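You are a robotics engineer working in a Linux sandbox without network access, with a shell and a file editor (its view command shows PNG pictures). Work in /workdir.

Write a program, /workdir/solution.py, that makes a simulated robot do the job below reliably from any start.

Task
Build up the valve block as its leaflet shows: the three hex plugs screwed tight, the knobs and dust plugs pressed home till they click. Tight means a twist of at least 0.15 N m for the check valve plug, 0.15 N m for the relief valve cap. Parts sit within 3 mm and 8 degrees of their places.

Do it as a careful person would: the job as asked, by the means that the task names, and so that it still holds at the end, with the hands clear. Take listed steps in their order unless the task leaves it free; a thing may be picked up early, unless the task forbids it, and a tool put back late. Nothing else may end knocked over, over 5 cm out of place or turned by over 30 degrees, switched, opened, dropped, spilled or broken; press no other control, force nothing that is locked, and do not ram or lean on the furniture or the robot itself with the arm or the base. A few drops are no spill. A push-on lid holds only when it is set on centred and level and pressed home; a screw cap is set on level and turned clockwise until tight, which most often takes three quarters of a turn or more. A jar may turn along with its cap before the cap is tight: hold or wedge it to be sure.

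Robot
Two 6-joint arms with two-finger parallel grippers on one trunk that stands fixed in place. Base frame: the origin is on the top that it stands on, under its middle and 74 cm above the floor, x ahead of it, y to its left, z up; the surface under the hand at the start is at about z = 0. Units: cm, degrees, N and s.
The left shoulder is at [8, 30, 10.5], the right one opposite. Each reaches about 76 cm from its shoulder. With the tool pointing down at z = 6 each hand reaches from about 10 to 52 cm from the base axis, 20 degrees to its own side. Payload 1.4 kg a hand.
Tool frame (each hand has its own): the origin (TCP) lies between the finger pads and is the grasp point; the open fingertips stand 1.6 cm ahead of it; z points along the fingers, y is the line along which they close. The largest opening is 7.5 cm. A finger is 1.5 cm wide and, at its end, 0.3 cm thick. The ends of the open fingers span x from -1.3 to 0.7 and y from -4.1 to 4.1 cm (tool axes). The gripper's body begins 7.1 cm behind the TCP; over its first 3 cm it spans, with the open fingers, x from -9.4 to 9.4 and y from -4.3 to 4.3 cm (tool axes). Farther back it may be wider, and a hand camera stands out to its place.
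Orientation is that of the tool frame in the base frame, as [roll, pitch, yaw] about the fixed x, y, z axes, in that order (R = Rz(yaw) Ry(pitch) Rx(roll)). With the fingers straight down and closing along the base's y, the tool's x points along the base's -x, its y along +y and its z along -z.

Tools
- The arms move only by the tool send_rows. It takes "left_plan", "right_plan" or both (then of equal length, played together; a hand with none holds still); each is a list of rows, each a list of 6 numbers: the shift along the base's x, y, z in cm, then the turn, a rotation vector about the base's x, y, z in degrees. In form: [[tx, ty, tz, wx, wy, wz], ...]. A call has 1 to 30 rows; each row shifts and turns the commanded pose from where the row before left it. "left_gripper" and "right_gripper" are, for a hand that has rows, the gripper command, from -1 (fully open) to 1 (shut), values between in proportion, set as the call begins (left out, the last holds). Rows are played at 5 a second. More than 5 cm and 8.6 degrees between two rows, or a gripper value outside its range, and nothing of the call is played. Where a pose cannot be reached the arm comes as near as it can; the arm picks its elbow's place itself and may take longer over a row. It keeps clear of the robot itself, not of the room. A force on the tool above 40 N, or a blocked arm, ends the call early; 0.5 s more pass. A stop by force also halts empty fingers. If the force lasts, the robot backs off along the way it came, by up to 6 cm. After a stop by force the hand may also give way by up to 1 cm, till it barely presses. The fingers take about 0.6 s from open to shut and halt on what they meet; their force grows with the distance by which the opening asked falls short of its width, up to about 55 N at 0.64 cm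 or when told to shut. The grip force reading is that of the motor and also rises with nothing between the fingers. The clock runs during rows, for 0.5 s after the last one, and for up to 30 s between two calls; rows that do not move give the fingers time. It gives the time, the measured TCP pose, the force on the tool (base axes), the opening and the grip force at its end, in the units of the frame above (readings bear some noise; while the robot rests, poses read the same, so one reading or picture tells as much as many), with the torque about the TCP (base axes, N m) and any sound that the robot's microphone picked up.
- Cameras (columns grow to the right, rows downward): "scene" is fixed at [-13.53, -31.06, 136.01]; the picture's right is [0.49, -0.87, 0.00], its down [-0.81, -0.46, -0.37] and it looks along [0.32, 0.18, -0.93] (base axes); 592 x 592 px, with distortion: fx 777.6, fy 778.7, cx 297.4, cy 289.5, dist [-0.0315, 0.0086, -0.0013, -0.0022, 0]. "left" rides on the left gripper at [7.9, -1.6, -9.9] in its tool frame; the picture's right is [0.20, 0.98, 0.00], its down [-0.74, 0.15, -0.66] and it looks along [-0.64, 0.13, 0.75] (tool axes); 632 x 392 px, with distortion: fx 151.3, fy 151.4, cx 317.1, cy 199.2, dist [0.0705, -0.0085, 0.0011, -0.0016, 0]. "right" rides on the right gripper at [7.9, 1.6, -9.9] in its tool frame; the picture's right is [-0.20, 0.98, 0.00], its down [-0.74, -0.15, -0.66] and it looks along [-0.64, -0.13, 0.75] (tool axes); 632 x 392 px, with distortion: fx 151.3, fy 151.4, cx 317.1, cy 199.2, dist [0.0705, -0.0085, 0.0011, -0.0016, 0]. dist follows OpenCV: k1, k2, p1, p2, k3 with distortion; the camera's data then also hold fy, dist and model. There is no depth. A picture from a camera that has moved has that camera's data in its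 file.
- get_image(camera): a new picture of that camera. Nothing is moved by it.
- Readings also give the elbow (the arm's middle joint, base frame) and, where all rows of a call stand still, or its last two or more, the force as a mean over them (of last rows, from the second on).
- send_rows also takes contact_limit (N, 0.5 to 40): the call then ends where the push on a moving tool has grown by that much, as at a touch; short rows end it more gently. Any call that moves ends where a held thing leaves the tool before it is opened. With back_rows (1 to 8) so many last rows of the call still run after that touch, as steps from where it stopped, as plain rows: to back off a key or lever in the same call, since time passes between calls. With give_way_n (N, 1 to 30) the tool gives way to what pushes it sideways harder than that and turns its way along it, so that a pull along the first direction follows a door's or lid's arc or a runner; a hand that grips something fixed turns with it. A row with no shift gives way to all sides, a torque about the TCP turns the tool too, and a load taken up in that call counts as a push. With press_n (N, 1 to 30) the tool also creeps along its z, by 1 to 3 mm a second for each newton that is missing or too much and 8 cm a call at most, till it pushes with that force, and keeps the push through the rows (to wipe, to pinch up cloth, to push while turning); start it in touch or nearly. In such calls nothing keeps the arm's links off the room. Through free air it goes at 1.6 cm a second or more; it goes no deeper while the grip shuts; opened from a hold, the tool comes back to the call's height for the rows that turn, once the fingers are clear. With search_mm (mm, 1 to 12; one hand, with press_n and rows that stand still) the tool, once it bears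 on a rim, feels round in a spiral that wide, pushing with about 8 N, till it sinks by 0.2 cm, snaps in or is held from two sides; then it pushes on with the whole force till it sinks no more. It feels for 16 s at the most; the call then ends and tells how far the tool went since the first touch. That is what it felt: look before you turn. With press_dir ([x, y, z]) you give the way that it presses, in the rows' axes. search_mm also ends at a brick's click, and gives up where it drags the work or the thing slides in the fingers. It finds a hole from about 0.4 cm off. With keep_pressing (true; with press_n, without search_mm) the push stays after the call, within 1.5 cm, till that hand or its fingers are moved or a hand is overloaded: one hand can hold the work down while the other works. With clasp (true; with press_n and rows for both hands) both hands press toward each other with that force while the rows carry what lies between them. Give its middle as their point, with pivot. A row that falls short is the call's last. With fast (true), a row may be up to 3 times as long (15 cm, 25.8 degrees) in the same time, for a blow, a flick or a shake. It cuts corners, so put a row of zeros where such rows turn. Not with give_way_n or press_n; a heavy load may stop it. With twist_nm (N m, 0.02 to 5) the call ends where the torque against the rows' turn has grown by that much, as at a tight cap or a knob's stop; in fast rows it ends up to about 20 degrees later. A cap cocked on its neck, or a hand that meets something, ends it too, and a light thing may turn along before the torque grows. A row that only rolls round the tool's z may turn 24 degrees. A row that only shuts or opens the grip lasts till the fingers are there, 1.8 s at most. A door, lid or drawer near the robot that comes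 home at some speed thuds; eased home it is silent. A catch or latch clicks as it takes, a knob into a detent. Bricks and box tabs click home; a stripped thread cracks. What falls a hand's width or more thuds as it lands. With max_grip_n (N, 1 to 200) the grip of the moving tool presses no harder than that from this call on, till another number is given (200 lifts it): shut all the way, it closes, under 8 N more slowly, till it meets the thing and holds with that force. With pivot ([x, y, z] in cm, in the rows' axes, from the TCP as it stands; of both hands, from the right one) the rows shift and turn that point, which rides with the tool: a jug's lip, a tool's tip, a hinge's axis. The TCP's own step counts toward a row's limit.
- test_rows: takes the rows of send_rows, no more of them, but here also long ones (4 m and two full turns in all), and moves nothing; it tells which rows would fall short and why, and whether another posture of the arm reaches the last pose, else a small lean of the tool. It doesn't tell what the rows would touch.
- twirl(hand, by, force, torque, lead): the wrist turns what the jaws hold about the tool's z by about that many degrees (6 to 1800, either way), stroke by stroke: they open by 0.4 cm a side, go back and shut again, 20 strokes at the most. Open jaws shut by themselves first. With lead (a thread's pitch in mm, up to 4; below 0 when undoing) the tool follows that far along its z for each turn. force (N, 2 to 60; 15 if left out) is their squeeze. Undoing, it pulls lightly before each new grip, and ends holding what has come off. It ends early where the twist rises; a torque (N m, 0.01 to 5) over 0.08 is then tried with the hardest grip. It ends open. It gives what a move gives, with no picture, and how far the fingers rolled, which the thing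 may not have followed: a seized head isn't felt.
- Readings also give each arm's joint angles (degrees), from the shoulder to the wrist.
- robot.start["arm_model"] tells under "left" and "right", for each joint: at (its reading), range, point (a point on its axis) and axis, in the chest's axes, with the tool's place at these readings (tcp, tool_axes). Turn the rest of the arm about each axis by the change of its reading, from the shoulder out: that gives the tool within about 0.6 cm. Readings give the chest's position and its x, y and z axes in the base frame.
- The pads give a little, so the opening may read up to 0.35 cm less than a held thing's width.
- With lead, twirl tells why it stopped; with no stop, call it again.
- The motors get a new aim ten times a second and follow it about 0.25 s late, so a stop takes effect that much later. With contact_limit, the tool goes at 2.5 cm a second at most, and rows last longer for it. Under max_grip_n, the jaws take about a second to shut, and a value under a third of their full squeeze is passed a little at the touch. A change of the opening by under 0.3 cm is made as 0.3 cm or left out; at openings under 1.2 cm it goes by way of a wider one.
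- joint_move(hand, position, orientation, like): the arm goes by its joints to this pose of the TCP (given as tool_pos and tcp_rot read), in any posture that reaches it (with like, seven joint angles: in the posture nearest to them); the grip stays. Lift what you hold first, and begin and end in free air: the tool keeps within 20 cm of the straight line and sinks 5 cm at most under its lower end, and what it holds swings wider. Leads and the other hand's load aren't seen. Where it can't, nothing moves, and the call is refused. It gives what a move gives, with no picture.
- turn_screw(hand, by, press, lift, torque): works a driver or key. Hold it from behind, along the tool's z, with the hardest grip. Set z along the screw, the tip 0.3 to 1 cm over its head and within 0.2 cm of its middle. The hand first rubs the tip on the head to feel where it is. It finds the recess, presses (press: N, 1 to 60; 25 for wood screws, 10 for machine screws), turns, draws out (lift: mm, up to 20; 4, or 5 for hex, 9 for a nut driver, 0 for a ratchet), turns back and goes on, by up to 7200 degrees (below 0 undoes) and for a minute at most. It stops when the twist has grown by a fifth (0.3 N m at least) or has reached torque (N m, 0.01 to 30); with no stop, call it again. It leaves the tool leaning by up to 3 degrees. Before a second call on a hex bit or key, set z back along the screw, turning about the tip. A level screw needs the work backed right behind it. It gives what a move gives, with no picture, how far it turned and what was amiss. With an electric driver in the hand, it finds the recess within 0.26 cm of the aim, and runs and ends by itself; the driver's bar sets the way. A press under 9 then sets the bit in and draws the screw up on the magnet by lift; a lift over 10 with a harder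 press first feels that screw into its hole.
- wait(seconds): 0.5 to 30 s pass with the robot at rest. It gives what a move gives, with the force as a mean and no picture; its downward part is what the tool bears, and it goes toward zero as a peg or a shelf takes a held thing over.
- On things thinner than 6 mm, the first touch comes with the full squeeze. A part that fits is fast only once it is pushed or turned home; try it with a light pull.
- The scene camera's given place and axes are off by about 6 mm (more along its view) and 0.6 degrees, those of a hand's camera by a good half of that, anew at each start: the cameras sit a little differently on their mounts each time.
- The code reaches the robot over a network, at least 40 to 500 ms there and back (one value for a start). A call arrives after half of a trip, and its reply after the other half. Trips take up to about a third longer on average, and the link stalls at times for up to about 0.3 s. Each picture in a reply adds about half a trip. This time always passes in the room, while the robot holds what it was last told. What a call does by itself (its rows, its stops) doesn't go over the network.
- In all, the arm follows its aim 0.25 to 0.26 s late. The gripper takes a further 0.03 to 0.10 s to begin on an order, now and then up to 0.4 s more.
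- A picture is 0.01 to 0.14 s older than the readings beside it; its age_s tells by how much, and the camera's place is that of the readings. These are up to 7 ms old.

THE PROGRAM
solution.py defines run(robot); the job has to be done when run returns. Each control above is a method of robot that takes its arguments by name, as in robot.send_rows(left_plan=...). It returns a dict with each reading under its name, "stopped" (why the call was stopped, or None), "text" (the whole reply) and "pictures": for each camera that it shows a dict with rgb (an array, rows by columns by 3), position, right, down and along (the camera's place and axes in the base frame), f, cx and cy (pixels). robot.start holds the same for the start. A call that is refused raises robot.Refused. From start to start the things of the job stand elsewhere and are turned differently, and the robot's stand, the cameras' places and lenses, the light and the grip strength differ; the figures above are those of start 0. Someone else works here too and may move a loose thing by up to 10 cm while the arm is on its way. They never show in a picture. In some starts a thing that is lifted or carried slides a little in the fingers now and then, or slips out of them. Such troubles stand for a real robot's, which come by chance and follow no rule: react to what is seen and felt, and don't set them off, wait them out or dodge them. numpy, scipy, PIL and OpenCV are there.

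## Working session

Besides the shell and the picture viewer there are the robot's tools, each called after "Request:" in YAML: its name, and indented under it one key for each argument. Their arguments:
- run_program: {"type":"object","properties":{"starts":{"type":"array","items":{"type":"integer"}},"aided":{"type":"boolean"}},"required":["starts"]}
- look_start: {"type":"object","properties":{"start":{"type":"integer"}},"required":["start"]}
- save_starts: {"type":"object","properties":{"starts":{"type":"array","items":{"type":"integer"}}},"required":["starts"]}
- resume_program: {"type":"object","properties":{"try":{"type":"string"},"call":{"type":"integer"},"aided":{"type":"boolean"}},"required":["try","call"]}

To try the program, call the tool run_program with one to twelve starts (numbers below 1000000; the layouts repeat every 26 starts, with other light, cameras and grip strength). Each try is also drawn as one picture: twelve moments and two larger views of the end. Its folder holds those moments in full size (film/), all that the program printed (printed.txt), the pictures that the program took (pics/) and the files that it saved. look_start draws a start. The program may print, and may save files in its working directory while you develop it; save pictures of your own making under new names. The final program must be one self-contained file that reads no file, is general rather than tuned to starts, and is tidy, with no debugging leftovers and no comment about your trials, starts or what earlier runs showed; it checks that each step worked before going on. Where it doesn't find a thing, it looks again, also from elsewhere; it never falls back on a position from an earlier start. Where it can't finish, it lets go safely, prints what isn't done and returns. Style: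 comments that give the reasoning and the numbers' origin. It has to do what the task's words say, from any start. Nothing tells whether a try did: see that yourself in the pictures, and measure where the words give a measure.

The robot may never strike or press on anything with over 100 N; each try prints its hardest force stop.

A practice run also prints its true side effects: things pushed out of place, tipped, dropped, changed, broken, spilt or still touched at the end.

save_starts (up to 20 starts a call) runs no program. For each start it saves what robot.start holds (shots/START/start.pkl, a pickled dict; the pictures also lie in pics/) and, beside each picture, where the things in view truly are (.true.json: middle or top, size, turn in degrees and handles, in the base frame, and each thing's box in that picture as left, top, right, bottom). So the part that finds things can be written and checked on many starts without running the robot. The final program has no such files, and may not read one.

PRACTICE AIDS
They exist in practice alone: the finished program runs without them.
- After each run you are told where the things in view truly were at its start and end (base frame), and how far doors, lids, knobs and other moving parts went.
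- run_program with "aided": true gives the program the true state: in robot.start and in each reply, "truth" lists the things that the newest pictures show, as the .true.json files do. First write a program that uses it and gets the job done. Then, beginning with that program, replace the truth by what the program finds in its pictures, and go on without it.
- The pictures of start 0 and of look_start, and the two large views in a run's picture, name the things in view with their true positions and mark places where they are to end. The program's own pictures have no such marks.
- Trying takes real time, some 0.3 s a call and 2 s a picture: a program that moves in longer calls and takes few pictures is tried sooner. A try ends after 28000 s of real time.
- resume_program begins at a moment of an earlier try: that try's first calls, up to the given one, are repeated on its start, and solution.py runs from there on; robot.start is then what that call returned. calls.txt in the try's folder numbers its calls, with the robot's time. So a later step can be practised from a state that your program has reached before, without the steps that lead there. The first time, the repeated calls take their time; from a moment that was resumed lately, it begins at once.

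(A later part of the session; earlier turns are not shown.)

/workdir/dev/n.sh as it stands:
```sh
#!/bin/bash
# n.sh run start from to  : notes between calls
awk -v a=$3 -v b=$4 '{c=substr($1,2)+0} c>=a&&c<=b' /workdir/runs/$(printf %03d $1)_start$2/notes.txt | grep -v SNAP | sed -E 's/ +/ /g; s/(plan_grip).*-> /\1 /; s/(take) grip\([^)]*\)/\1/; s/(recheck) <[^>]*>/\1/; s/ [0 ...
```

Request:
run_program:
  starts: [303,27,31,273,274,276,278,286,288,289]
  aided: true

```text
start 303: the program ran to its end; ended at 2591 s after 1167 calls; force stops 1, the hardest at 46 N; side effects: none; picture: runs/038_start303/film.png
truly, at the start (base frame, cm): steel ball middle [33.0, -4.6, 1.0], turned -149.0 degrees; check spring middle [16.4, 6.8, 1.0], turned 85.0 degrees; check valve o-ring middle [21.8, 35.4, 2.9], turned -97.0 degrees; return spring middle [33.7, 27.2, 2.9], turned 63.0 degrees; valve spool middle [38.4, 27.2, 4.5], turned -97.0 degrees; steel ball middle [45.6, -12.6, 1.0], turned 72.0 degrees; check spring middle [15.2, -9.5, 1.0], turned 148.0 degrees; check valve o-ring middle [22.3, -32.6, 2.9], turned -90.0 degrees; return spring middle [34.9, -27.3, 2.9], turned -78.0 degrees; valve spool middle [39.7, -26.4, 4.5], turned -90.0 degrees; relief poppet middle [14.1, 25.7, 0.9], turned 27.0 degrees; relief spring middle [20.5, 22.2, 3.2], turned 22.0 degrees; relief valve o-ring middle [33.9, -32.6, 2.9], turned -90.0 degrees; check valve plug middle [27.9, 33.2, 3.2], turned 21.0 degrees; spool knob middle [39.1, 7.5, 1.3], turned -136.0 degrees; dust plug middle [15.7, 14.1, 1.2], turned 61.0 degrees
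truly, at the end (base frame, cm): valve spool middle [28.7, 3.1, 6.7], turned -146.0 degrees; valve spool middle [28.7, -3.5, 6.7], turned -50.0 degrees; check valve plug middle [23.6, 6.4, 6.6], turned 71.0 degrees; spool knob middle [28.7, 3.1, 10.7], turned -136.0 degrees; dust plug middle [28.7, 9.3, 6.7], turned 114.0 degrees; check valve plug middle [23.6, -6.8, 6.6], turned 143.0 degrees; spool knob middle [28.7, -3.5, 10.7], turned 42.0 degrees; dust plug middle [28.7, -9.7, 6.7], turned -167.0 degrees; relief valve cap middle [23.6, -0.2, 6.8], turned -60.0 degrees; plain bush middle [24.2, 43.3, 2.6], turned -90.0 degrees; valve parts board middle [31.1, -26.8, 1.5], turned -89.0 degrees; blind bush middle [30.4, 43.3, 1.6], turned -90.0 degrees; plain bush middle [24.2, 49.5, 2.6], turned -90.0 degrees; flanged bush middle [30.4, 49.5, 1.6], turned -90.0 degrees; shaft cap middle [36.4, 43.3, 2.5], turned -90.0 degrees; valve parts board middle [30.0, 28.1, 1.5], turned -97.0 degrees
The valve block is built up.
calls 1167 pics 178 cpu 147

start 27: the program ran to its end; ended at 2606 s after 1539 calls; force stops 0; side effects: none; picture: runs/038_start27/film.png
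truly, at the start (base frame, cm): steel ball middle [33.0, 6.2, 1.0], turned -57.0 degrees; check spring middle [40.2, 19.7, 1.0], turned -162.0 degrees; check valve o-ring middle [22.3, 37.2, 2.9], turned -90.0 degrees; return spring middle [48.5, 28.2, 1.1], turned -3.0 degrees; valve spool middle [39.7, 31.0, 4.5], turned -90.0 degrees; steel ball middle [21.5, 18.3, 1.0], turned -49.0 degrees; check spring middle [39.0, -27.1, 2.8], turned 141.0 degrees; check valve o-ring middle [21.6, -27.4, 2.9], turned -84.0 degrees; return spring middle [25.8, -37.2, 1.1], turned 1.0 degrees; valve spool middle [38.3, -19.3, 4.5], turned -84.0 degrees; relief poppet middle [40.5, -0.9, 0.9], turned -11.0 degrees; relief spring middle [44.5, 40.7, 1.0], turned -85.0 degrees; relief valve o-ring middle [33.2, -26.1, 2.9], turned -84.0 degrees; check valve plug middle [13.0, -2.2, 1.4], turned -8.0 degrees; spool knob middle [40.0, 15.3, 1.3], turned -89.0 degrees; dust plug middle [13.4, 31.3, 1.2], turned -163.0 degrees
truly, at the end (base frame, cm): valve spool middle [28.7, 8.1, 6.7], turned -141.0 degrees; valve spool middle [28.7, 1.5, 6.7], turned -52.0 degrees; check valve plug middle [23.6, 11.4, 6.6], turned 9.0 degrees; spool knob middle [28.7, 8.1, 10.7], turned -108.0 degrees; dust plug middle [28.7, 14.3, 6.7], turned 100.0 degrees; check valve plug middle [23.6, -1.8, 6.6], turned 105.0 degrees; spool knob middle [28.7, 1.5, 10.7], turned -180.0 degrees; dust plug middle [28.7, -4.7, 6.7], turned -88.0 degrees; relief valve cap middle [23.6, 4.8, 6.8], turned 118.0 degrees; plain bush middle [24.2, 48.3, 2.6], turned -90.0 degrees; blind bush middle [30.4, 48.3, 1.6], turned -90.0 degrees; valve parts board middle [29.6, -20.4, 1.5], turned -83.0 degrees; valve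 parts board middle [31.1, 30.9, 1.5], turned -90.0 degrees; plain bush middle [24.2, 54.5, 2.6], turned -90.0 degrees; shaft cap middle [36.4, 48.3, 2.5], turned -90.0 degrees; flanged bush middle [30.4, 54.5, 1.6], turned -90.0 degrees
The valve block is built up.
calls 1539 pics 202 cpu 193

start 31: the program ran to its end; ended at 2227 s after 1125 calls; force stops 0; side effects: none; picture: runs/038_start31/film.png
truly, at the start (base frame, cm): steel ball middle [36.4, 8.6, 1.0], turned 161.0 degrees; check valve o-ring middle [22.3, 32.2, 2.9], turned -90.0 degrees; return spring middle [33.0, 6.7, 1.1], turned -12.0 degrees; valve spool middle [39.7, 26.0, 4.5], turned -90.0 degrees; steel ball middle [17.9, -22.9, 1.0], turned 175.0 degrees; check spring middle [32.0, -38.3, 1.0], turned -39.0 degrees; check valve o-ring middle [22.3, -32.6, 2.9], turned -90.0 degrees; return spring middle [18.2, -12.3, 1.1], turned 66.0 degrees; valve spool middle [39.7, -26.4, 4.5], turned -90.0 degrees; relief poppet middle [40.1, 1.8, 0.9], turned 73.0 degrees; relief spring middle [43.6, 23.2, 1.4], turned -85.0 degrees; relief valve o-ring middle [33.9, -32.6, 2.9], turned -90.0 degrees; check valve plug middle [14.6, 33.5, 1.4], turned -161.0 degrees; spool knob middle [46.1, 6.9, 1.3], turned 83.0 degrees; dust plug middle [11.9, 10.0, 1.2], turned -127.0 degrees; check valve plug middle [14.9, -4.2, 1.4], turned -164.0 degrees
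truly, at the end (base frame, cm): valve spool middle [28.7, 3.1, 6.7], turned -137.0 degrees; valve spool middle [28.7, -3.5, 6.7], turned -109.0 degrees; check valve plug middle [23.6, 6.4, 6.6], turned 26.0 degrees; spool knob middle [28.7, -3.5, 10.7], turned -11.0 degrees; dust plug middle [28.7, 9.3, 6.7], turned -87.0 degrees; check valve plug middle [23.6, -6.8, 6.6], turned 170.0 degrees; spool knob middle [28.7, 3.1, 10.7], turned 43.0 degrees; dust plug middle [28.7, -9.7, 6.7], turned -6.0 degrees; relief valve cap middle [23.6, -0.2, 6.8], turned -61.0 degrees; plain bush middle [24.2, 43.3, 2.6], turned -90.0 degrees; blind bush middle [30.4, 43.3, 1.6], turned -90.0 degrees; plain bush middle [24.2, 49.5, 2.6], turned -90.0 degrees; valve parts board middle [30.9, -26.4, 1.5], turned -89.0 degrees; shaft cap middle [36.4, 43.3, 2.5], turned -90.0 degrees; flanged bush middle [30.4, 49.5, 1.6], turned -90.0 degrees; dowel pin middle [24.2, 55.7, 3.0], turned -90.0 degrees
The valve block is built up.
calls 1125 pics 182 cpu 155

start 273: the program ran to its end; ended at 5167 s after 2139 calls; force stops 0; side effects: none; picture: runs/038_start273/film.png
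truly, at the start (base frame, cm): steel ball middle [39.4, -7.4, 1.0], turned 90.0 degrees; check spring middle [27.2, 8.5, 2.8], turned -54.0 degrees; check valve o-ring middle [20.8, 11.5, 2.9], turned -85.0 degrees; return spring middle [40.5, -17.5, 1.1], turned 173.0 degrees; valve spool middle [38.6, 6.7, 4.5], turned -85.0 degrees; steel ball middle [30.7, -62.5, 1.0], turned 121.0 degrees; check spring middle [38.2, -54.0, 2.8], turned 140.0 degrees; return spring middle [34.5, -42.8, 2.9], turned 81.0 degrees; valve spool middle [39.7, -46.4, 4.5], turned -90.0 degrees; relief poppet middle [14.3, -1.9, 0.9], turned -110.0 degrees; relief spring middle [13.1, 15.2, 1.4], turned 106.0 degrees; relief valve o-ring middle [33.9, -52.6, 2.9], turned -90.0 degrees; check valve plug middle [34.9, -21.7, 1.4], turned -2.0 degrees; spool knob middle [37.1, 12.8, 3.1], turned 10.0 degrees; dust plug middle [9.2, -0.5, 1.2], turned 168.0 degrees; check valve plug middle [36.8, -33.9, 1.4], turned -165.0 degrees
truly, at the end (base frame, cm): valve spool middle [27.8, -20.1, 7.2], turned 156.0 degrees; valve spool middle [28.7, -23.5, 6.7], turned -27.0 degrees; check valve plug middle [23.6, -13.6, 6.6], turned 0.0 degrees; spool knob middle [28.7, -29.8, 7.5], turned -151.0 degrees; dust plug middle [9.2, -0.5, 1.2], turned 168.0 degrees; check valve plug middle [23.6, -26.8, 6.6], turned -173.0 degrees; spool knob middle [28.7, -10.7, 7.5], turned -52.0 degrees; relief valve cap middle [23.6, -20.2, 6.8], turned -151.0 degrees; pump parts board middle [33.5, 32.6, 1.5], turned -90.0 degrees; shaft seal middle [36.6, 29.5, 2.2], turned -90.0 degrees; blind bush middle [30.4, 23.3, 1.6], turned -90.0 degrees; valve parts board middle [31.2, -46.4, 1.5], turned -90.0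 degrees; short-shaft gear middle [42.8, 35.7, 3.0], turned -90.0 degrees; shaft cap middle [36.4, 23.3, 2.5], turned -90.0 degrees; chain sprocket middle [42.6, 23.7, 2.4], turned -90.0 degrees; valve block leaflet middle [54.9, -13.0, 13.3], turned -91.0 degrees
Stopped, as the spool knob did not click. Not built in: spool knob, spool knob, red dust plug, blue dust plug.
calls 2139 pics 429 cpu 273

start 274: the program ran to its end; ended at 2075 s after 1053 calls; force stops 0; side effects: none; picture: runs/038_start274/film.png
truly, at the start (base frame, cm): steel ball middle [32.8, 18.3, 2.8], turned 73.0 degrees; check spring middle [29.4, 13.0, 1.0], turned 55.0 degrees; check valve o-ring middle [22.3, 34.5, 2.9], turned -95.0 degrees; return spring middle [39.6, 5.0, 1.1], turned 26.0 degrees; valve spool middle [39.1, 26.7, 4.5], turned -95.0 degrees; steel ball middle [16.1, 3.4, 1.0], turned 82.0 degrees; check spring middle [18.3, -12.7, 1.0], turned 167.0 degrees; check valve o-ring middle [23.2, -31.4, 2.9], turned -89.0 degrees; return spring middle [26.6, -41.6, 1.1], turned 15.0 degrees; valve spool middle [40.6, -25.0, 4.5], turned -89.0 degrees; relief poppet middle [15.1, 27.1, 0.9], turned -33.0 degrees; relief spring middle [46.6, 33.0, 1.4], turned -156.0 degrees; relief valve o-ring middle [34.8, -31.3, 2.9], turned -89.0 degrees; check valve plug middle [47.5, 25.1, 1.4], turned 128.0 degrees; spool knob middle [32.8, 33.9, 3.1], turned -118.0 degrees; dust plug middle [38.2, 11.1, 1.2], turned 13.0 degrees
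truly, at the end (base frame, cm): valve spool middle [28.7, 3.1, 6.7], turned -146.0 degrees; valve spool middle [28.7, -3.5, 6.7], turned -50.0 degrees; check valve plug middle [23.6, 6.4, 6.6], turned 10.0 degrees; spool knob middle [28.7, 3.1, 10.7], turned -178.0 degrees; dust plug middle [28.7, 9.3, 6.7], turned 23.0 degrees; check valve plug middle [23.6, -6.8, 6.6], turned -124.0 degrees; spool knob middle [28.7, -3.5, 10.7], turned 140.0 degrees; dust plug middle [28.7, -9.7, 6.7], turned -66.0 degrees; relief valve cap middle [23.6, -0.2, 6.8], turned -179.0 degrees; plain bush middle [24.2, 43.3, 2.6], turned -90.0 degrees; blind bush middle [30.4, 43.3, 1.6], turned -90.0 degrees; plain bush middle [24.2, 49.5, 2.6], turned -90.0 degrees; valve parts board middle [31.9, -24.8, 1.5], turned -89.0 degrees; flanged bush middle [30.4, 49.5, 1.6], turned -90.0 degrees; shaft cap middle [36.4, 43.3, 2.5], turned -90.0 degrees; valve parts board middle [30.4, 27.6, 1.5], turned -96.0 degrees
The valve block is built up.
calls 1053 pics 155 cpu 140

start 276: the program ran to its end; ended at 2334 s after 1045 calls; force stops 0; side effects: none; picture: runs/038_start276/film.png
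truly, at the start (base frame, cm): steel ball middle [40.3, 15.2, 1.0], turned 10.0 degrees; check spring middle [37.8, 21.3, 2.8], turned 29.0 degrees; check valve o-ring middle [22.3, 32.2, 2.9], turned -90.0 degrees; return spring middle [23.9, 15.5, 1.1], turned -151.0 degrees; valve spool middle [39.7, 26.0, 4.5], turned -90.0 degrees; steel ball middle [19.0, 8.7, 1.0], turned -6.0 degrees; check spring middle [14.9, -28.9, 1.0], turned -153.0 degrees; check valve o-ring middle [20.2, -32.5, 2.9], turned -94.0 degrees; return spring middle [38.8, -12.9, 1.1], turned -77.0 degrees; valve spool middle [38.0, -27.5, 4.5], turned -94.0 degrees; relief poppet middle [15.2, 4.7, 0.9], turned 146.0 degrees; relief spring middle [49.2, 27.2, 1.4], turned -27.0 degrees; relief valve o-ring middle [31.8, -33.3, 2.9], turned -94.0 degrees; check valve plug middle [16.9, 20.7, 1.4], turned -161.0 degrees; spool knob middle [26.3, 37.3, 1.3], turned -77.0 degrees; dust plug middle [36.4, 10.4, 1.2], turned -178.0 degrees
truly, at the end (base frame, cm): valve spool middle [28.7, 3.1, 6.7], turned -120.0 degrees; valve spool middle [28.7, -3.5, 6.7], turned -68.0 degrees; check valve plug middle [23.6, 6.4, 6.6], turned 170.0 degrees; spool knob middle [28.7, 3.1, 10.7], turned -109.0 degrees; dust plug middle [28.7, 9.3, 6.7], turned 171.0 degrees; check valve plug middle [23.6, -6.8, 6.6], turned -42.0 degrees; spool knob middle [28.7, -3.5, 10.7], turned 145.0 degrees; dust plug middle [28.7, -9.7, 6.7], turned 36.0 degrees; relief valve cap middle [23.6, -0.2, 6.8], turned 65.0 degrees; plain bush middle [24.2, 43.3, 2.6], turned -90.0 degrees; valve parts board middle [29.3, -27.1, 1.5], turned -94.0 degrees; plain bush middle [24.2, 49.5, 2.6], turned -90.0 degrees;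 blind bush middle [30.4, 43.3, 1.6], turned -90.0 degrees; shaft cap middle [36.4, 43.3, 2.5], turned -90.0 degrees; shaft seal middle [36.6, 49.5, 2.2], turned -90.0 degrees; valve parts board middle [31.4, 25.7, 1.5], turned -90.0 degrees
The valve block is built up.
calls 1045 pics 154 cpu 146

start 278: the program ran to its end; ended at 1042 s after 543 calls; force stops 0; side effects: none; picture: runs/038_start278/film.png
truly, at the start (base frame, cm): steel ball middle [44.0, 27.4, 1.0], turned -62.0 degrees; check spring middle [38.9, -2.2, 1.0], turned 37.0 degrees; check valve o-ring middle [21.7, 32.8, 2.9], turned -90.0 degrees; return spring middle [37.5, 36.8, 1.1], turned -30.0 degrees; valve spool middle [39.1, 26.7, 4.5], turned -90.0 degrees; steel ball middle [19.5, -37.3, 1.0], turned -128.0 degrees; check spring middle [24.1, -40.3, 1.0], turned -115.0 degrees; check valve o-ring middle [22.3, -32.6, 2.9], turned -90.0 degrees; return spring middle [40.1, 4.2, 1.1], turned -55.0 degrees; valve spool middle [39.7, -26.4, 4.5], turned -90.0 degrees; relief poppet middle [34.5, 1.2, 0.9], turned -10.0 degrees; relief valve o-ring middle [33.9, -32.6, 2.9], turned -90.0 degrees; check valve plug middle [12.4, 15.8, 1.4], turned -79.0 degrees; spool knob middle [19.1, 7.2, 1.3], turned 157.0 degrees; dust plug middle [44.1, 4.5, 1.2], turned 9.0 degrees; check valve plug middle [38.3, -12.8, 1.4], turned 167.0 degrees
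truly, at the end (base frame, cm): steel ball middle [23.6, 6.4, 2.5], turned -113.0 degrees; check spring middle [23.5, 6.4, 4.1], turned 14.0 degrees; check valve o-ring middle [23.6, 6.3, 6.3], turned 166.0 degrees; valve spool middle [39.4, 26.4, 4.5], turned -90.0 degrees; steel ball middle [23.6, -6.8, 2.5], turned -133.0 degrees; check spring middle [23.6, -6.9, 4.1], turned -59.0 degrees; check valve o-ring middle [23.6, -6.7, 6.3], turned -25.0 degrees; return spring middle [40.1, 4.2, 1.1], turned -55.0 degrees; valve spool middle [39.6, -26.3, 4.5], turned -89.0 degrees; check valve plug middle [25.8, 3.4, 7.8], turned 115.0 degrees; spool knob middle [19.1, 7.2, 1.3], turned 157.0 degrees; dust plug middle [44.1, 4.5, 1.2], turned 9.0 degrees; check valve plug middle [38.3, -12.8, 1.4], turned 167.0 degrees; spool knob middle [14.9, -16.6, 1.3], turned -178.0 degrees; dust plug middle [48.2, -40.9, 1.2], turned -13.0 degrees; relief valve cap middle [23.6, -0.2, 6.8], turned -143.0 degrees
Stopped, as something keeps the fingers from the check valve plug's head. Not built in: check valve plug, check valve plug, return spring, return spring, valve spool, valve spool, spool knob, spool knob, red dust plug, blue dust plug.
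calls 543 pics 91 cpu 72

start 286: the program ran to its end; ended at 2198 s after 1106 calls; force stops 0; side effects: none; picture: runs/038_start286/film.png
truly, at the start (base frame, cm): steel ball middle [47.6, 26.6, 1.0], turned 126.0 degrees; check spring middle [39.7, 36.6, 1.0], turned -165.0 degrees; check valve o-ring middle [22.3, 32.2, 2.9], turned -90.0 degrees; return spring middle [32.5, 8.5, 1.1], turned 88.0 degrees; valve spool middle [39.7, 26.0, 4.5], turned -90.0 degrees; steel ball middle [33.1, -23.4, 2.8], turned 1.0 degrees; check valve o-ring middle [22.3, -32.6, 2.9], turned -90.0 degrees; return spring middle [32.0, -41.7, 1.1], turned 22.0 degrees; valve spool middle [39.7, -26.4, 4.5], turned -90.0 degrees; relief poppet middle [26.7, 19.3, 2.7], turned -86.0 degrees; relief spring middle [18.0, 34.5, 1.4], turned -23.0 degrees; relief valve o-ring middle [33.9, -32.6, 2.9], turned -90.0 degrees; check valve plug middle [20.4, 25.1, 3.2], turned -30.0 degrees; spool knob middle [37.7, 14.0, 1.3], turned -94.0 degrees; dust plug middle [30.5, 36.5, 1.2], turned -164.0 degrees; check valve plug middle [32.2, -13.5, 1.7], turned -151.0 degrees
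truly, at the end (base frame, cm): valve spool middle [28.7, 3.1, 6.7], turned -124.0 degrees; valve spool middle [28.7, -3.5, 6.7], turned -111.0 degrees; check valve plug middle [23.6, 6.4, 6.6], turned -80.0 degrees; spool knob middle [28.7, 3.1, 10.7], turned -64.0 degrees; dust plug middle [28.7, 9.3, 6.7], turned 65.0 degrees; check valve plug middle [23.6, -6.8, 6.6], turned -10.0 degrees; spool knob middle [28.7, -3.5, 10.7], turned 139.0 degrees; dust plug middle [28.7, -9.7, 6.7], turned -65.0 degrees; relief valve cap middle [23.6, -0.2, 6.8], turned 120.0 degrees; plain bush middle [24.2, 43.3, 2.6], turned -90.0 degrees; valve parts board middle [31.1, -26.6, 1.5], turned -89.0 degrees; plain bush middle [24.2, 49.5, 2.6], turned -90.0 degrees; blind bush middle [30.4, 43.3, 1.6], turned -90.0 degrees; flanged bush middle [30.4, 49.5, 1.6], turned -90.0 degrees; shaft cap middle [36.4, 43.3, 2.5], turned -90.0 degrees; dowel pin middle [24.2, 55.7, 3.0], turned -90.0 degrees
The valve block is built up.
calls 1106 pics 158 cpu 138

start 288: the program ran to its end; ended at 2083 s after 1010 calls; force stops 0; side effects: none; picture: runs/038_start288/film.png
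truly, at the start (base frame, cm): steel ball middle [12.7, -1.1, 1.0], turned 154.0 degrees; check spring middle [34.9, 9.2, 1.0], turned 122.0 degrees; check valve o-ring middle [21.7, 27.5, 2.9], turned -89.0 degrees; return spring middle [18.5, 34.5, 1.1], turned 127.0 degrees; valve spool middle [39.2, 21.5, 4.5], turned -89.0 degrees; steel ball middle [20.6, -20.4, 1.0], turned 38.0 degrees; check spring middle [40.4, -36.7, 2.8], turned -136.0 degrees; check valve o-ring middle [22.3, -37.6, 2.9], turned -90.0 degrees; return spring middle [34.4, 1.6, 1.1], turned 64.0 degrees; valve spool middle [39.7, -31.4, 4.5], turned -90.0 degrees; relief poppet middle [41.2, 6.7, 0.9], turned -168.0 degrees; relief spring middle [46.0, 23.4, 1.4], turned -88.0 degrees; relief valve o-ring middle [33.9, -37.6, 2.9], turned -90.0 degrees; check valve plug middle [12.4, 13.4, 1.4], turned -30.0 degrees; spool knob middle [35.1, 31.9, 1.3], turned -13.0 degrees; dust plug middle [16.8, 1.9, 1.2], turned -179.0 degrees
truly, at the end (base frame, cm): valve spool middle [28.7, -1.9, 6.7], turned -132.0 degrees; valve spool middle [28.7, -8.5, 6.7], turned -50.0 degrees; check valve plug middle [23.6, 1.4, 6.6], turned -20.0 degrees; spool knob middle [28.7, -1.9, 10.7], turned -127.0 degrees; dust plug middle [28.7, 4.3, 6.7], turned -129.0 degrees; check valve plug middle [23.6, -11.8, 6.6], turned -29.0 degrees; spool knob middle [28.7, -8.5, 10.7], turned -117.0 degrees; dust plug middle [28.7, -14.7, 6.7], turned 140.0 degrees; relief valve cap middle [23.6, -5.2, 6.8], turned 161.0 degrees; plain bush middle [24.2, 38.3, 2.6], turned -90.0 degrees; plain bush middle [24.2, 44.5, 2.6], turned -90.0 degrees; valve parts board middle [31.3, -31.5, 1.5], turned -90.0 degrees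; blind bush middle [30.4, 38.3, 1.6], turned -90.0 degrees; dowel pin middle [24.2, 50.7, 3.0], turned -90.0 degrees; flanged bush middle [30.4, 44.5, 1.6], turned -90.0 degrees; thick washer middle [30.4, 50.7, 2.9], turned -90.0 degrees
The valve block is built up.
calls 1010 pics 157 cpu 112

start 289: the program ran to its end; ended at 1854 s after 934 calls; force stops 0; side effects: none; picture: runs/038_start289/film.png
truly, at the start (base frame, cm): steel ball middle [33.1, 29.5, 2.8], turned 54.0 degrees; check spring middle [13.4, 30.5, 1.0], turned -95.0 degrees; check valve o-ring middle [20.8, 30.7, 2.9], turned -84.0 degrees; return spring middle [41.0, 12.7, 1.1], turned 79.0 degrees; valve spool middle [38.7, 26.5, 4.5], turned -84.0 degrees; steel ball middle [48.9, -26.3, 1.0], turned -39.0 degrees; check spring middle [40.7, -38.2, 1.0], turned -169.0 degrees; check valve o-ring middle [19.1, -31.6, 2.9], turned -93.0 degrees; return spring middle [33.6, 6.7, 1.1], turned -5.0 degrees; valve spool middle [36.8, -26.4, 4.5], turned -93.0 degrees; relief poppet middle [25.7, 22.5, 2.7], turned 32.0 degrees; relief spring middle [47.1, 27.1, 1.4], turned -50.0 degrees; relief valve o-ring middle [30.7, -32.3, 2.9], turned -93.0 degrees; check valve plug middle [34.5, -12.4, 1.4], turned 74.0 degrees; spool knob middle [32.1, 24.3, 3.1], turned 170.0 degrees; dust plug middle [14.5, 20.2, 1.2], turned 121.0 degrees
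truly, at the end (base frame, cm): valve spool middle [28.7, 3.1, 6.7], turned -132.0 degrees; valve spool middle [28.7, -3.5, 6.7], turned -53.0 degrees; check valve plug middle [23.6, 6.4, 6.6], turned 135.0 degrees; spool knob middle [28.7, 3.1, 10.7], turned -129.0 degrees; dust plug middle [28.7, 9.3, 6.7], turned 91.0 degrees; check valve plug middle [23.6, -6.8, 6.6], turned -35.0 degrees; spool knob middle [28.7, -3.5, 10.7], turned -175.0 degrees; dust plug middle [28.7, -9.7, 6.7], turned -142.0 degrees; relief valve cap middle [23.6, -0.2, 6.8], turned -89.0 degrees; plain bush middle [24.2, 43.3, 2.6], turned -90.0 degrees; valve parts board middle [28.1, -26.2, 1.5], turned -92.0 degrees; plain bush middle [24.2, 49.5, 2.6], turned -90.0 degrees; blind bush middle [30.4, 43.3, 1.6], turned -90.0 degrees; flanged bush middle [30.4, 49.5, 1.6], turned -90.0 degrees; shaft cap middle [36.4, 43.3, 2.5], turned -90.0 degrees; valve parts board middle [30.1, 25.5, 1.5], turned -84.0 degrees
The valve block is built up.
calls 934 pics 136 cpu 112
```

```bash
cd /workdir/dev; LIM=9 python sum.py 38 | grep -v "DOUBT" | cut -c1-150
```

```text
== 27 (L1) The valve block is built up. | calls 1539 pics 202 cpu 193
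  [157 p45] [rel spring +0.0] recheck <relief spring [43.52 40.44 1.1 ] t90 g1.9 m0.32> | truth-belief [ 0.98 0.26 -0.1 ] tilt 90
  [184 p48] [rel spring +0.0] set_down
  [212 p51] [rel spring +0.0] set_down
  [759 p104] [return spring +3.3] STOP left stopped in row 7 (left hand): the held thing left the tool; the commanded pose i
  [759 p104] [return spring +3.3] !! take Dropped the return spring has left the fingers
  [790 p110] [return spring +3.3] set_down
  [1037 p146] [red dust plug +9.5] !! plan_grip Trouble there is no way to take the red dust plug
  [1067 p146] [red dust plug +9.5] !! plan_grip Trouble there is no way to take the red dust plug
  ... 12 more
== 31 (L5) The valve block is built up. | calls 1125 pics 182 cpu 155
  [144 p42] [rel spring +0.0] recheck <relief spring [42.88 23.57 1.35] t0 g2.9 m0.51> | truth-belief [ 0.72 -0.37 0.05] tilt 0
  [146 p43] [rel spring +0.0] recheck <relief spring [42.88 23.05 1.35] t0 g2.8 m0.51> | truth-belief [0.72 0.15 0.05] tilt 0
  [175 p45] [rel spring +0.0] set_down
  [289 p64] [rel o-ring +0.0] hover w 0.37 truth-belief(tool) [0.05 0.07 0.49] tilt 16
  [372 p81] [rel cap +0.0] recheck gone 
  [514 p91] [ck plug +6.6] set_down
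  [894 p128] [spool knob -3.3] SEARCH spool knob None
  [970 p153] [spool knob -3.3] set_down
  ... 2 more
== 273 (L13) Stopped, as the spool knob did not click. Not built in: spool knob, spool knob, red dust plug, blue dust plug. | calls 2139 pics 429 cpu 
  [86 p34] [steel ball +6.6] recheck gone 
  [132 p40] [steel ball -6.6] hover w 1.75 truth-belief(tool) [ 0.59 0.04 -0.39] tilt 3
  [184 p44] [rel spring +0.0] hops -0.9 -0.92 -0.96 -0.94 -0.96 -1.61
  [738 p103] [spool +3.3] !! take Trouble the pose is out of reach
  [742 p104] [spool +3.3] hover w 1.51 truth-belief(tool) [ 0.58 0.02 -1.3 ] tilt 2
  [754 p104] [spool +3.3] BAD fit [ truth [-0.72 -0.52 3.6 ] tilt 0
  [784 p109] [spool -3.3] !! take Trouble the fingers shut to 0.0 cm, which is no valve spool
  [816 p114] [spool -3.3] !! take Trouble the fingers shut to 0.0 cm, which is no valve spool
  [827 p117] [spool -3.3] recheck gone 
  ... 77 more
== 274 (L14) The valve block is built up. | calls 1053 pics 155 cpu 140
  [105 p37] [steel ball +6.6] recheck gone 
  [145 p43] [steel ball -6.6] !! take Trouble the fingers shut to 0.0 cm, which is no steel ball
  [165 p46] [steel ball -6.6] !! take Trouble the fingers shut to 0.0 cm, which is no steel ball
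  [173 p48] [steel ball -6.6] recheck gone 
  [173 p48] [steel ball -6.6] SEARCH steel ball [ 24.73 -13.19 1.75]
  [1043 p155] [blue dust plug -9.5] hops -0.23 -0.51 -0.85
== 276 (L16) The valve block is built up. | calls 1045 pics 154 cpu 146
  [165 p42] [rel spring +0.0] STOP left stopped in row 9 (left hand): the held thing left the tool; the commanded pose i
  [165 p42] [rel spring +0.0] heard thud
  [165 p42] [rel spring +0.0] !! travel Dropped the relief spring has left the fingers
  [167 p42] [rel spring +0.0] SEARCH relief spring [46.83 25.83 20.84]
  [171 p44] [rel spring +0.0] recheck <relief spring [59.31 42.34 1.35] t0 g3.9 m0.49> | truth-belief [0.79 0.06 0.05] tilt 180
  [196 p46] [rel spring +0.0] set_down
  [261 p58] [ck spring -6.6] !! take Trouble the check spring is no longer there
  [271 p61] [ck spring -6.6] recheck gone truth-belief [-0.32 8.58 -0. ] tilt 0
  ... 4 more
== 278 (L18)  fingers from the check valve plug's head. Not built in: check valve plug, check valve plug, return spring, return spring, valve spool, v
  [479 p81] [ck plug +6.6] hops -0.27 -0.17 -0.49 -0.18 -0.38 -0.04 -0.4 -0.21 -0.65
  [485 p82] [ck plug +6.6] !! tighten Trouble something keeps the fingers from the check valve plug's head
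  [486 p82] [ck plug +6.6] STOP left None ["left hand out of reach, approached as far as the arm can: row 1 (row 1: t
  [491 p83] [ck plug +6.6] !! tighten Trouble something keeps the fingers from the check valve plug's head
  [497 p84] [ck plug +6.6] !! tighten Trouble something keeps the fingers from the check valve plug's head
  [503 p85] [ck plug +6.6] !! tighten Trouble something keeps the fingers from the check valve plug's head
  [504 p85] [ck plug +6.6] STOP left None ["left hand out of reach, approached as far as the arm can: row 1 (row 1: t
  [509 p86] [ck plug +6.6] !! tighten Trouble something keeps the fingers from the check valve plug's head
  [515 p87] [ck plug +6.6] !! tighten Trouble something keeps the fingers from the check valve plug's head
  ... 4 more
== 286 (L0) The valve block is built up. | calls 1106 pics 158 cpu 138
  [589 p91] [ck plug -6.6] set_down
  [591 p92] [ck plug -6.6] recheck gone truth-belief [ 0.4 0.09 -0.17] tilt 109
  [601 p96] [ck plug -6.6] recheck gone truth-belief [-0.3 -6.28 4.25] tilt 0
  [604 p97] [ck plug -6.6] recheck <check valve plug [ 38.48 -39.89 1.81] t109 g2.0 m0.28> | truth-belief [ 0.92 -0.21 -0.11] tilt 109
  [621 p99] [ck plug -6.6] set_down
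  [635 p101] [ck plug -6.6] !! take Trouble something keeps the fingers from the check valve plug
  [653 p103] [ck plug -6.6] STOP right stopped in row 3 (right hand): the held thing left the tool; the commanded pose
  [653 p103] [ck plug -6.6] !! take Dropped the check valve plug has left the fingers
  ... 5 more
== 288 (L2) The valve block is built up. | calls 1010 pics 157 cpu 112
  [108 p36] [steel ball +6.6] recheck <steel ball [13.01 -0.49 0.95] t0 g1.0 m0.43> | truth-belief [-0.31 -0.61 0.05] tilt 0
  [153 p41] [steel ball -6.6] BAD fit [ truth [-0.37 -0.12 0. ] tilt 2
  [349 p77] [ck o-ring -6.6] BAD fit [ truth [-0.37 -0.12 -0.06] tilt 5
  [563 p88] [ck plug +6.6] STOP left None ["left hand out of reach, approached as far as the arm can: row 1 (row 1: t
  [799 p116] [spool knob +3.3] recheck <spool knob [35.1 31.7 1.44] t75 g2.3 m0.66> | truth-belief [ 0. 0.2 -0.14] tilt 0
  [824 p120] [spool knob +3.3] set_down
  [854 p127] [spool knob +3.3] set_down
== 289 (L3) The valve block is built up. | calls 934 pics 136 cpu 112
  [98 p36] [steel ball +6.6] recheck gone 
== 303 (L17) The valve block is built up. | calls 1167 pics 178 cpu 147
  [82 p32] [rel poppet +0.0] hover w 2.18 truth-belief(tool) [0.56 0.07 0.03] tilt 0
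  [94 p33] [rel poppet +0.0] BAD fit [ truth [-0.35 0.01 0. ] tilt 0
  [119 p37] [steel ball +6.6] BAD fit [ truth [-0.36 0.11 0. ] tilt 6
  [119 p37] [steel ball -6.6] SEARCH steel ball None
  [120 p37] [steel ball -6.6] STOP right stopped in row 8 (right hand): the force on the tool passed its limit at 46 N (
  [178 p60] [steel ball -6.6] hover w 1.73 truth-belief(tool) [-0.87 -0.34 -0.67] tilt 63
  [186 p60] [steel ball -6.6] BAD fit [ truth [-0.43 -0.09 0. ] tilt 42
  [241 p70] [ck spring +6.6] BAD fit [ truth [-0.46 0.01 0. ] tilt 6
  [288 p79] [rel o-ring +0.0] hover w 0.48 truth-belief(tool) [ 0.16 0.54 -0.33] tilt 4
  ... 21 more
```

```bash
cd /workdir/dev && W=200 ./n.sh 38 278 440 545 | awk '/FIT \[check valve plug/{p=1} p' | grep -v "look_at\|over " | cut -c1-175 | head -32
```

```text
[487 p82] FIT [check valve plug +6.6] cpu 72
[491 p83] !! tighten Trouble something keeps the fingers from the check valve plug's head
[491 p83] RECOVER
[493 p83] FIT [check valve plug +6.6] cpu 72
[497 p84] !! tighten Trouble something keeps the fingers from the check valve plug's head
[497 p84] RECOVER
[499 p84] FIT [check valve plug +6.6] cpu 72
[503 p85] !! tighten Trouble something keeps the fingers from the check valve plug's head
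[503 p85] RECOVER
[504 p85] STOP left None ["left hand out of reach, approached as far as the arm can: row 1 (row 1: the arm can't take that pose from this posture; short by 0.0 cm and 3.0 degr
[505 p85] FIT [check valve plug +6.6] cpu 72
[509 p86] !! tighten Trouble something keeps the fingers from the check valve plug's head
[509 p86] RECOVER
[511 p86] FIT [check valve plug +6.6] cpu 72
[515 p87] !! tighten Trouble something keeps the fingers from the check valve plug's head
[515 p87] RECOVER
[517 p87] FIT [check valve plug +6.6] cpu 72
[521 p88] !! tighten Trouble something keeps the fingers from the check valve plug's head
[521 p88] RECOVER
[523 p88] FIT [check valve plug +6.6] cpu 72
[527 p89] !! tighten Trouble something keeps the fingers from the check valve plug's head
[527 p89] RECOVER
[529 p89] FIT [check valve plug +6.6] cpu 73
[533 p90] !! tighten Trouble something keeps the fingers from the check valve plug's head
[533 p90] RECOVER
[535 p90] FIT [check valve plug +6.6] cpu 73
[539 p91] !! tighten Trouble something keeps the fingers from the check valve plug's head
```

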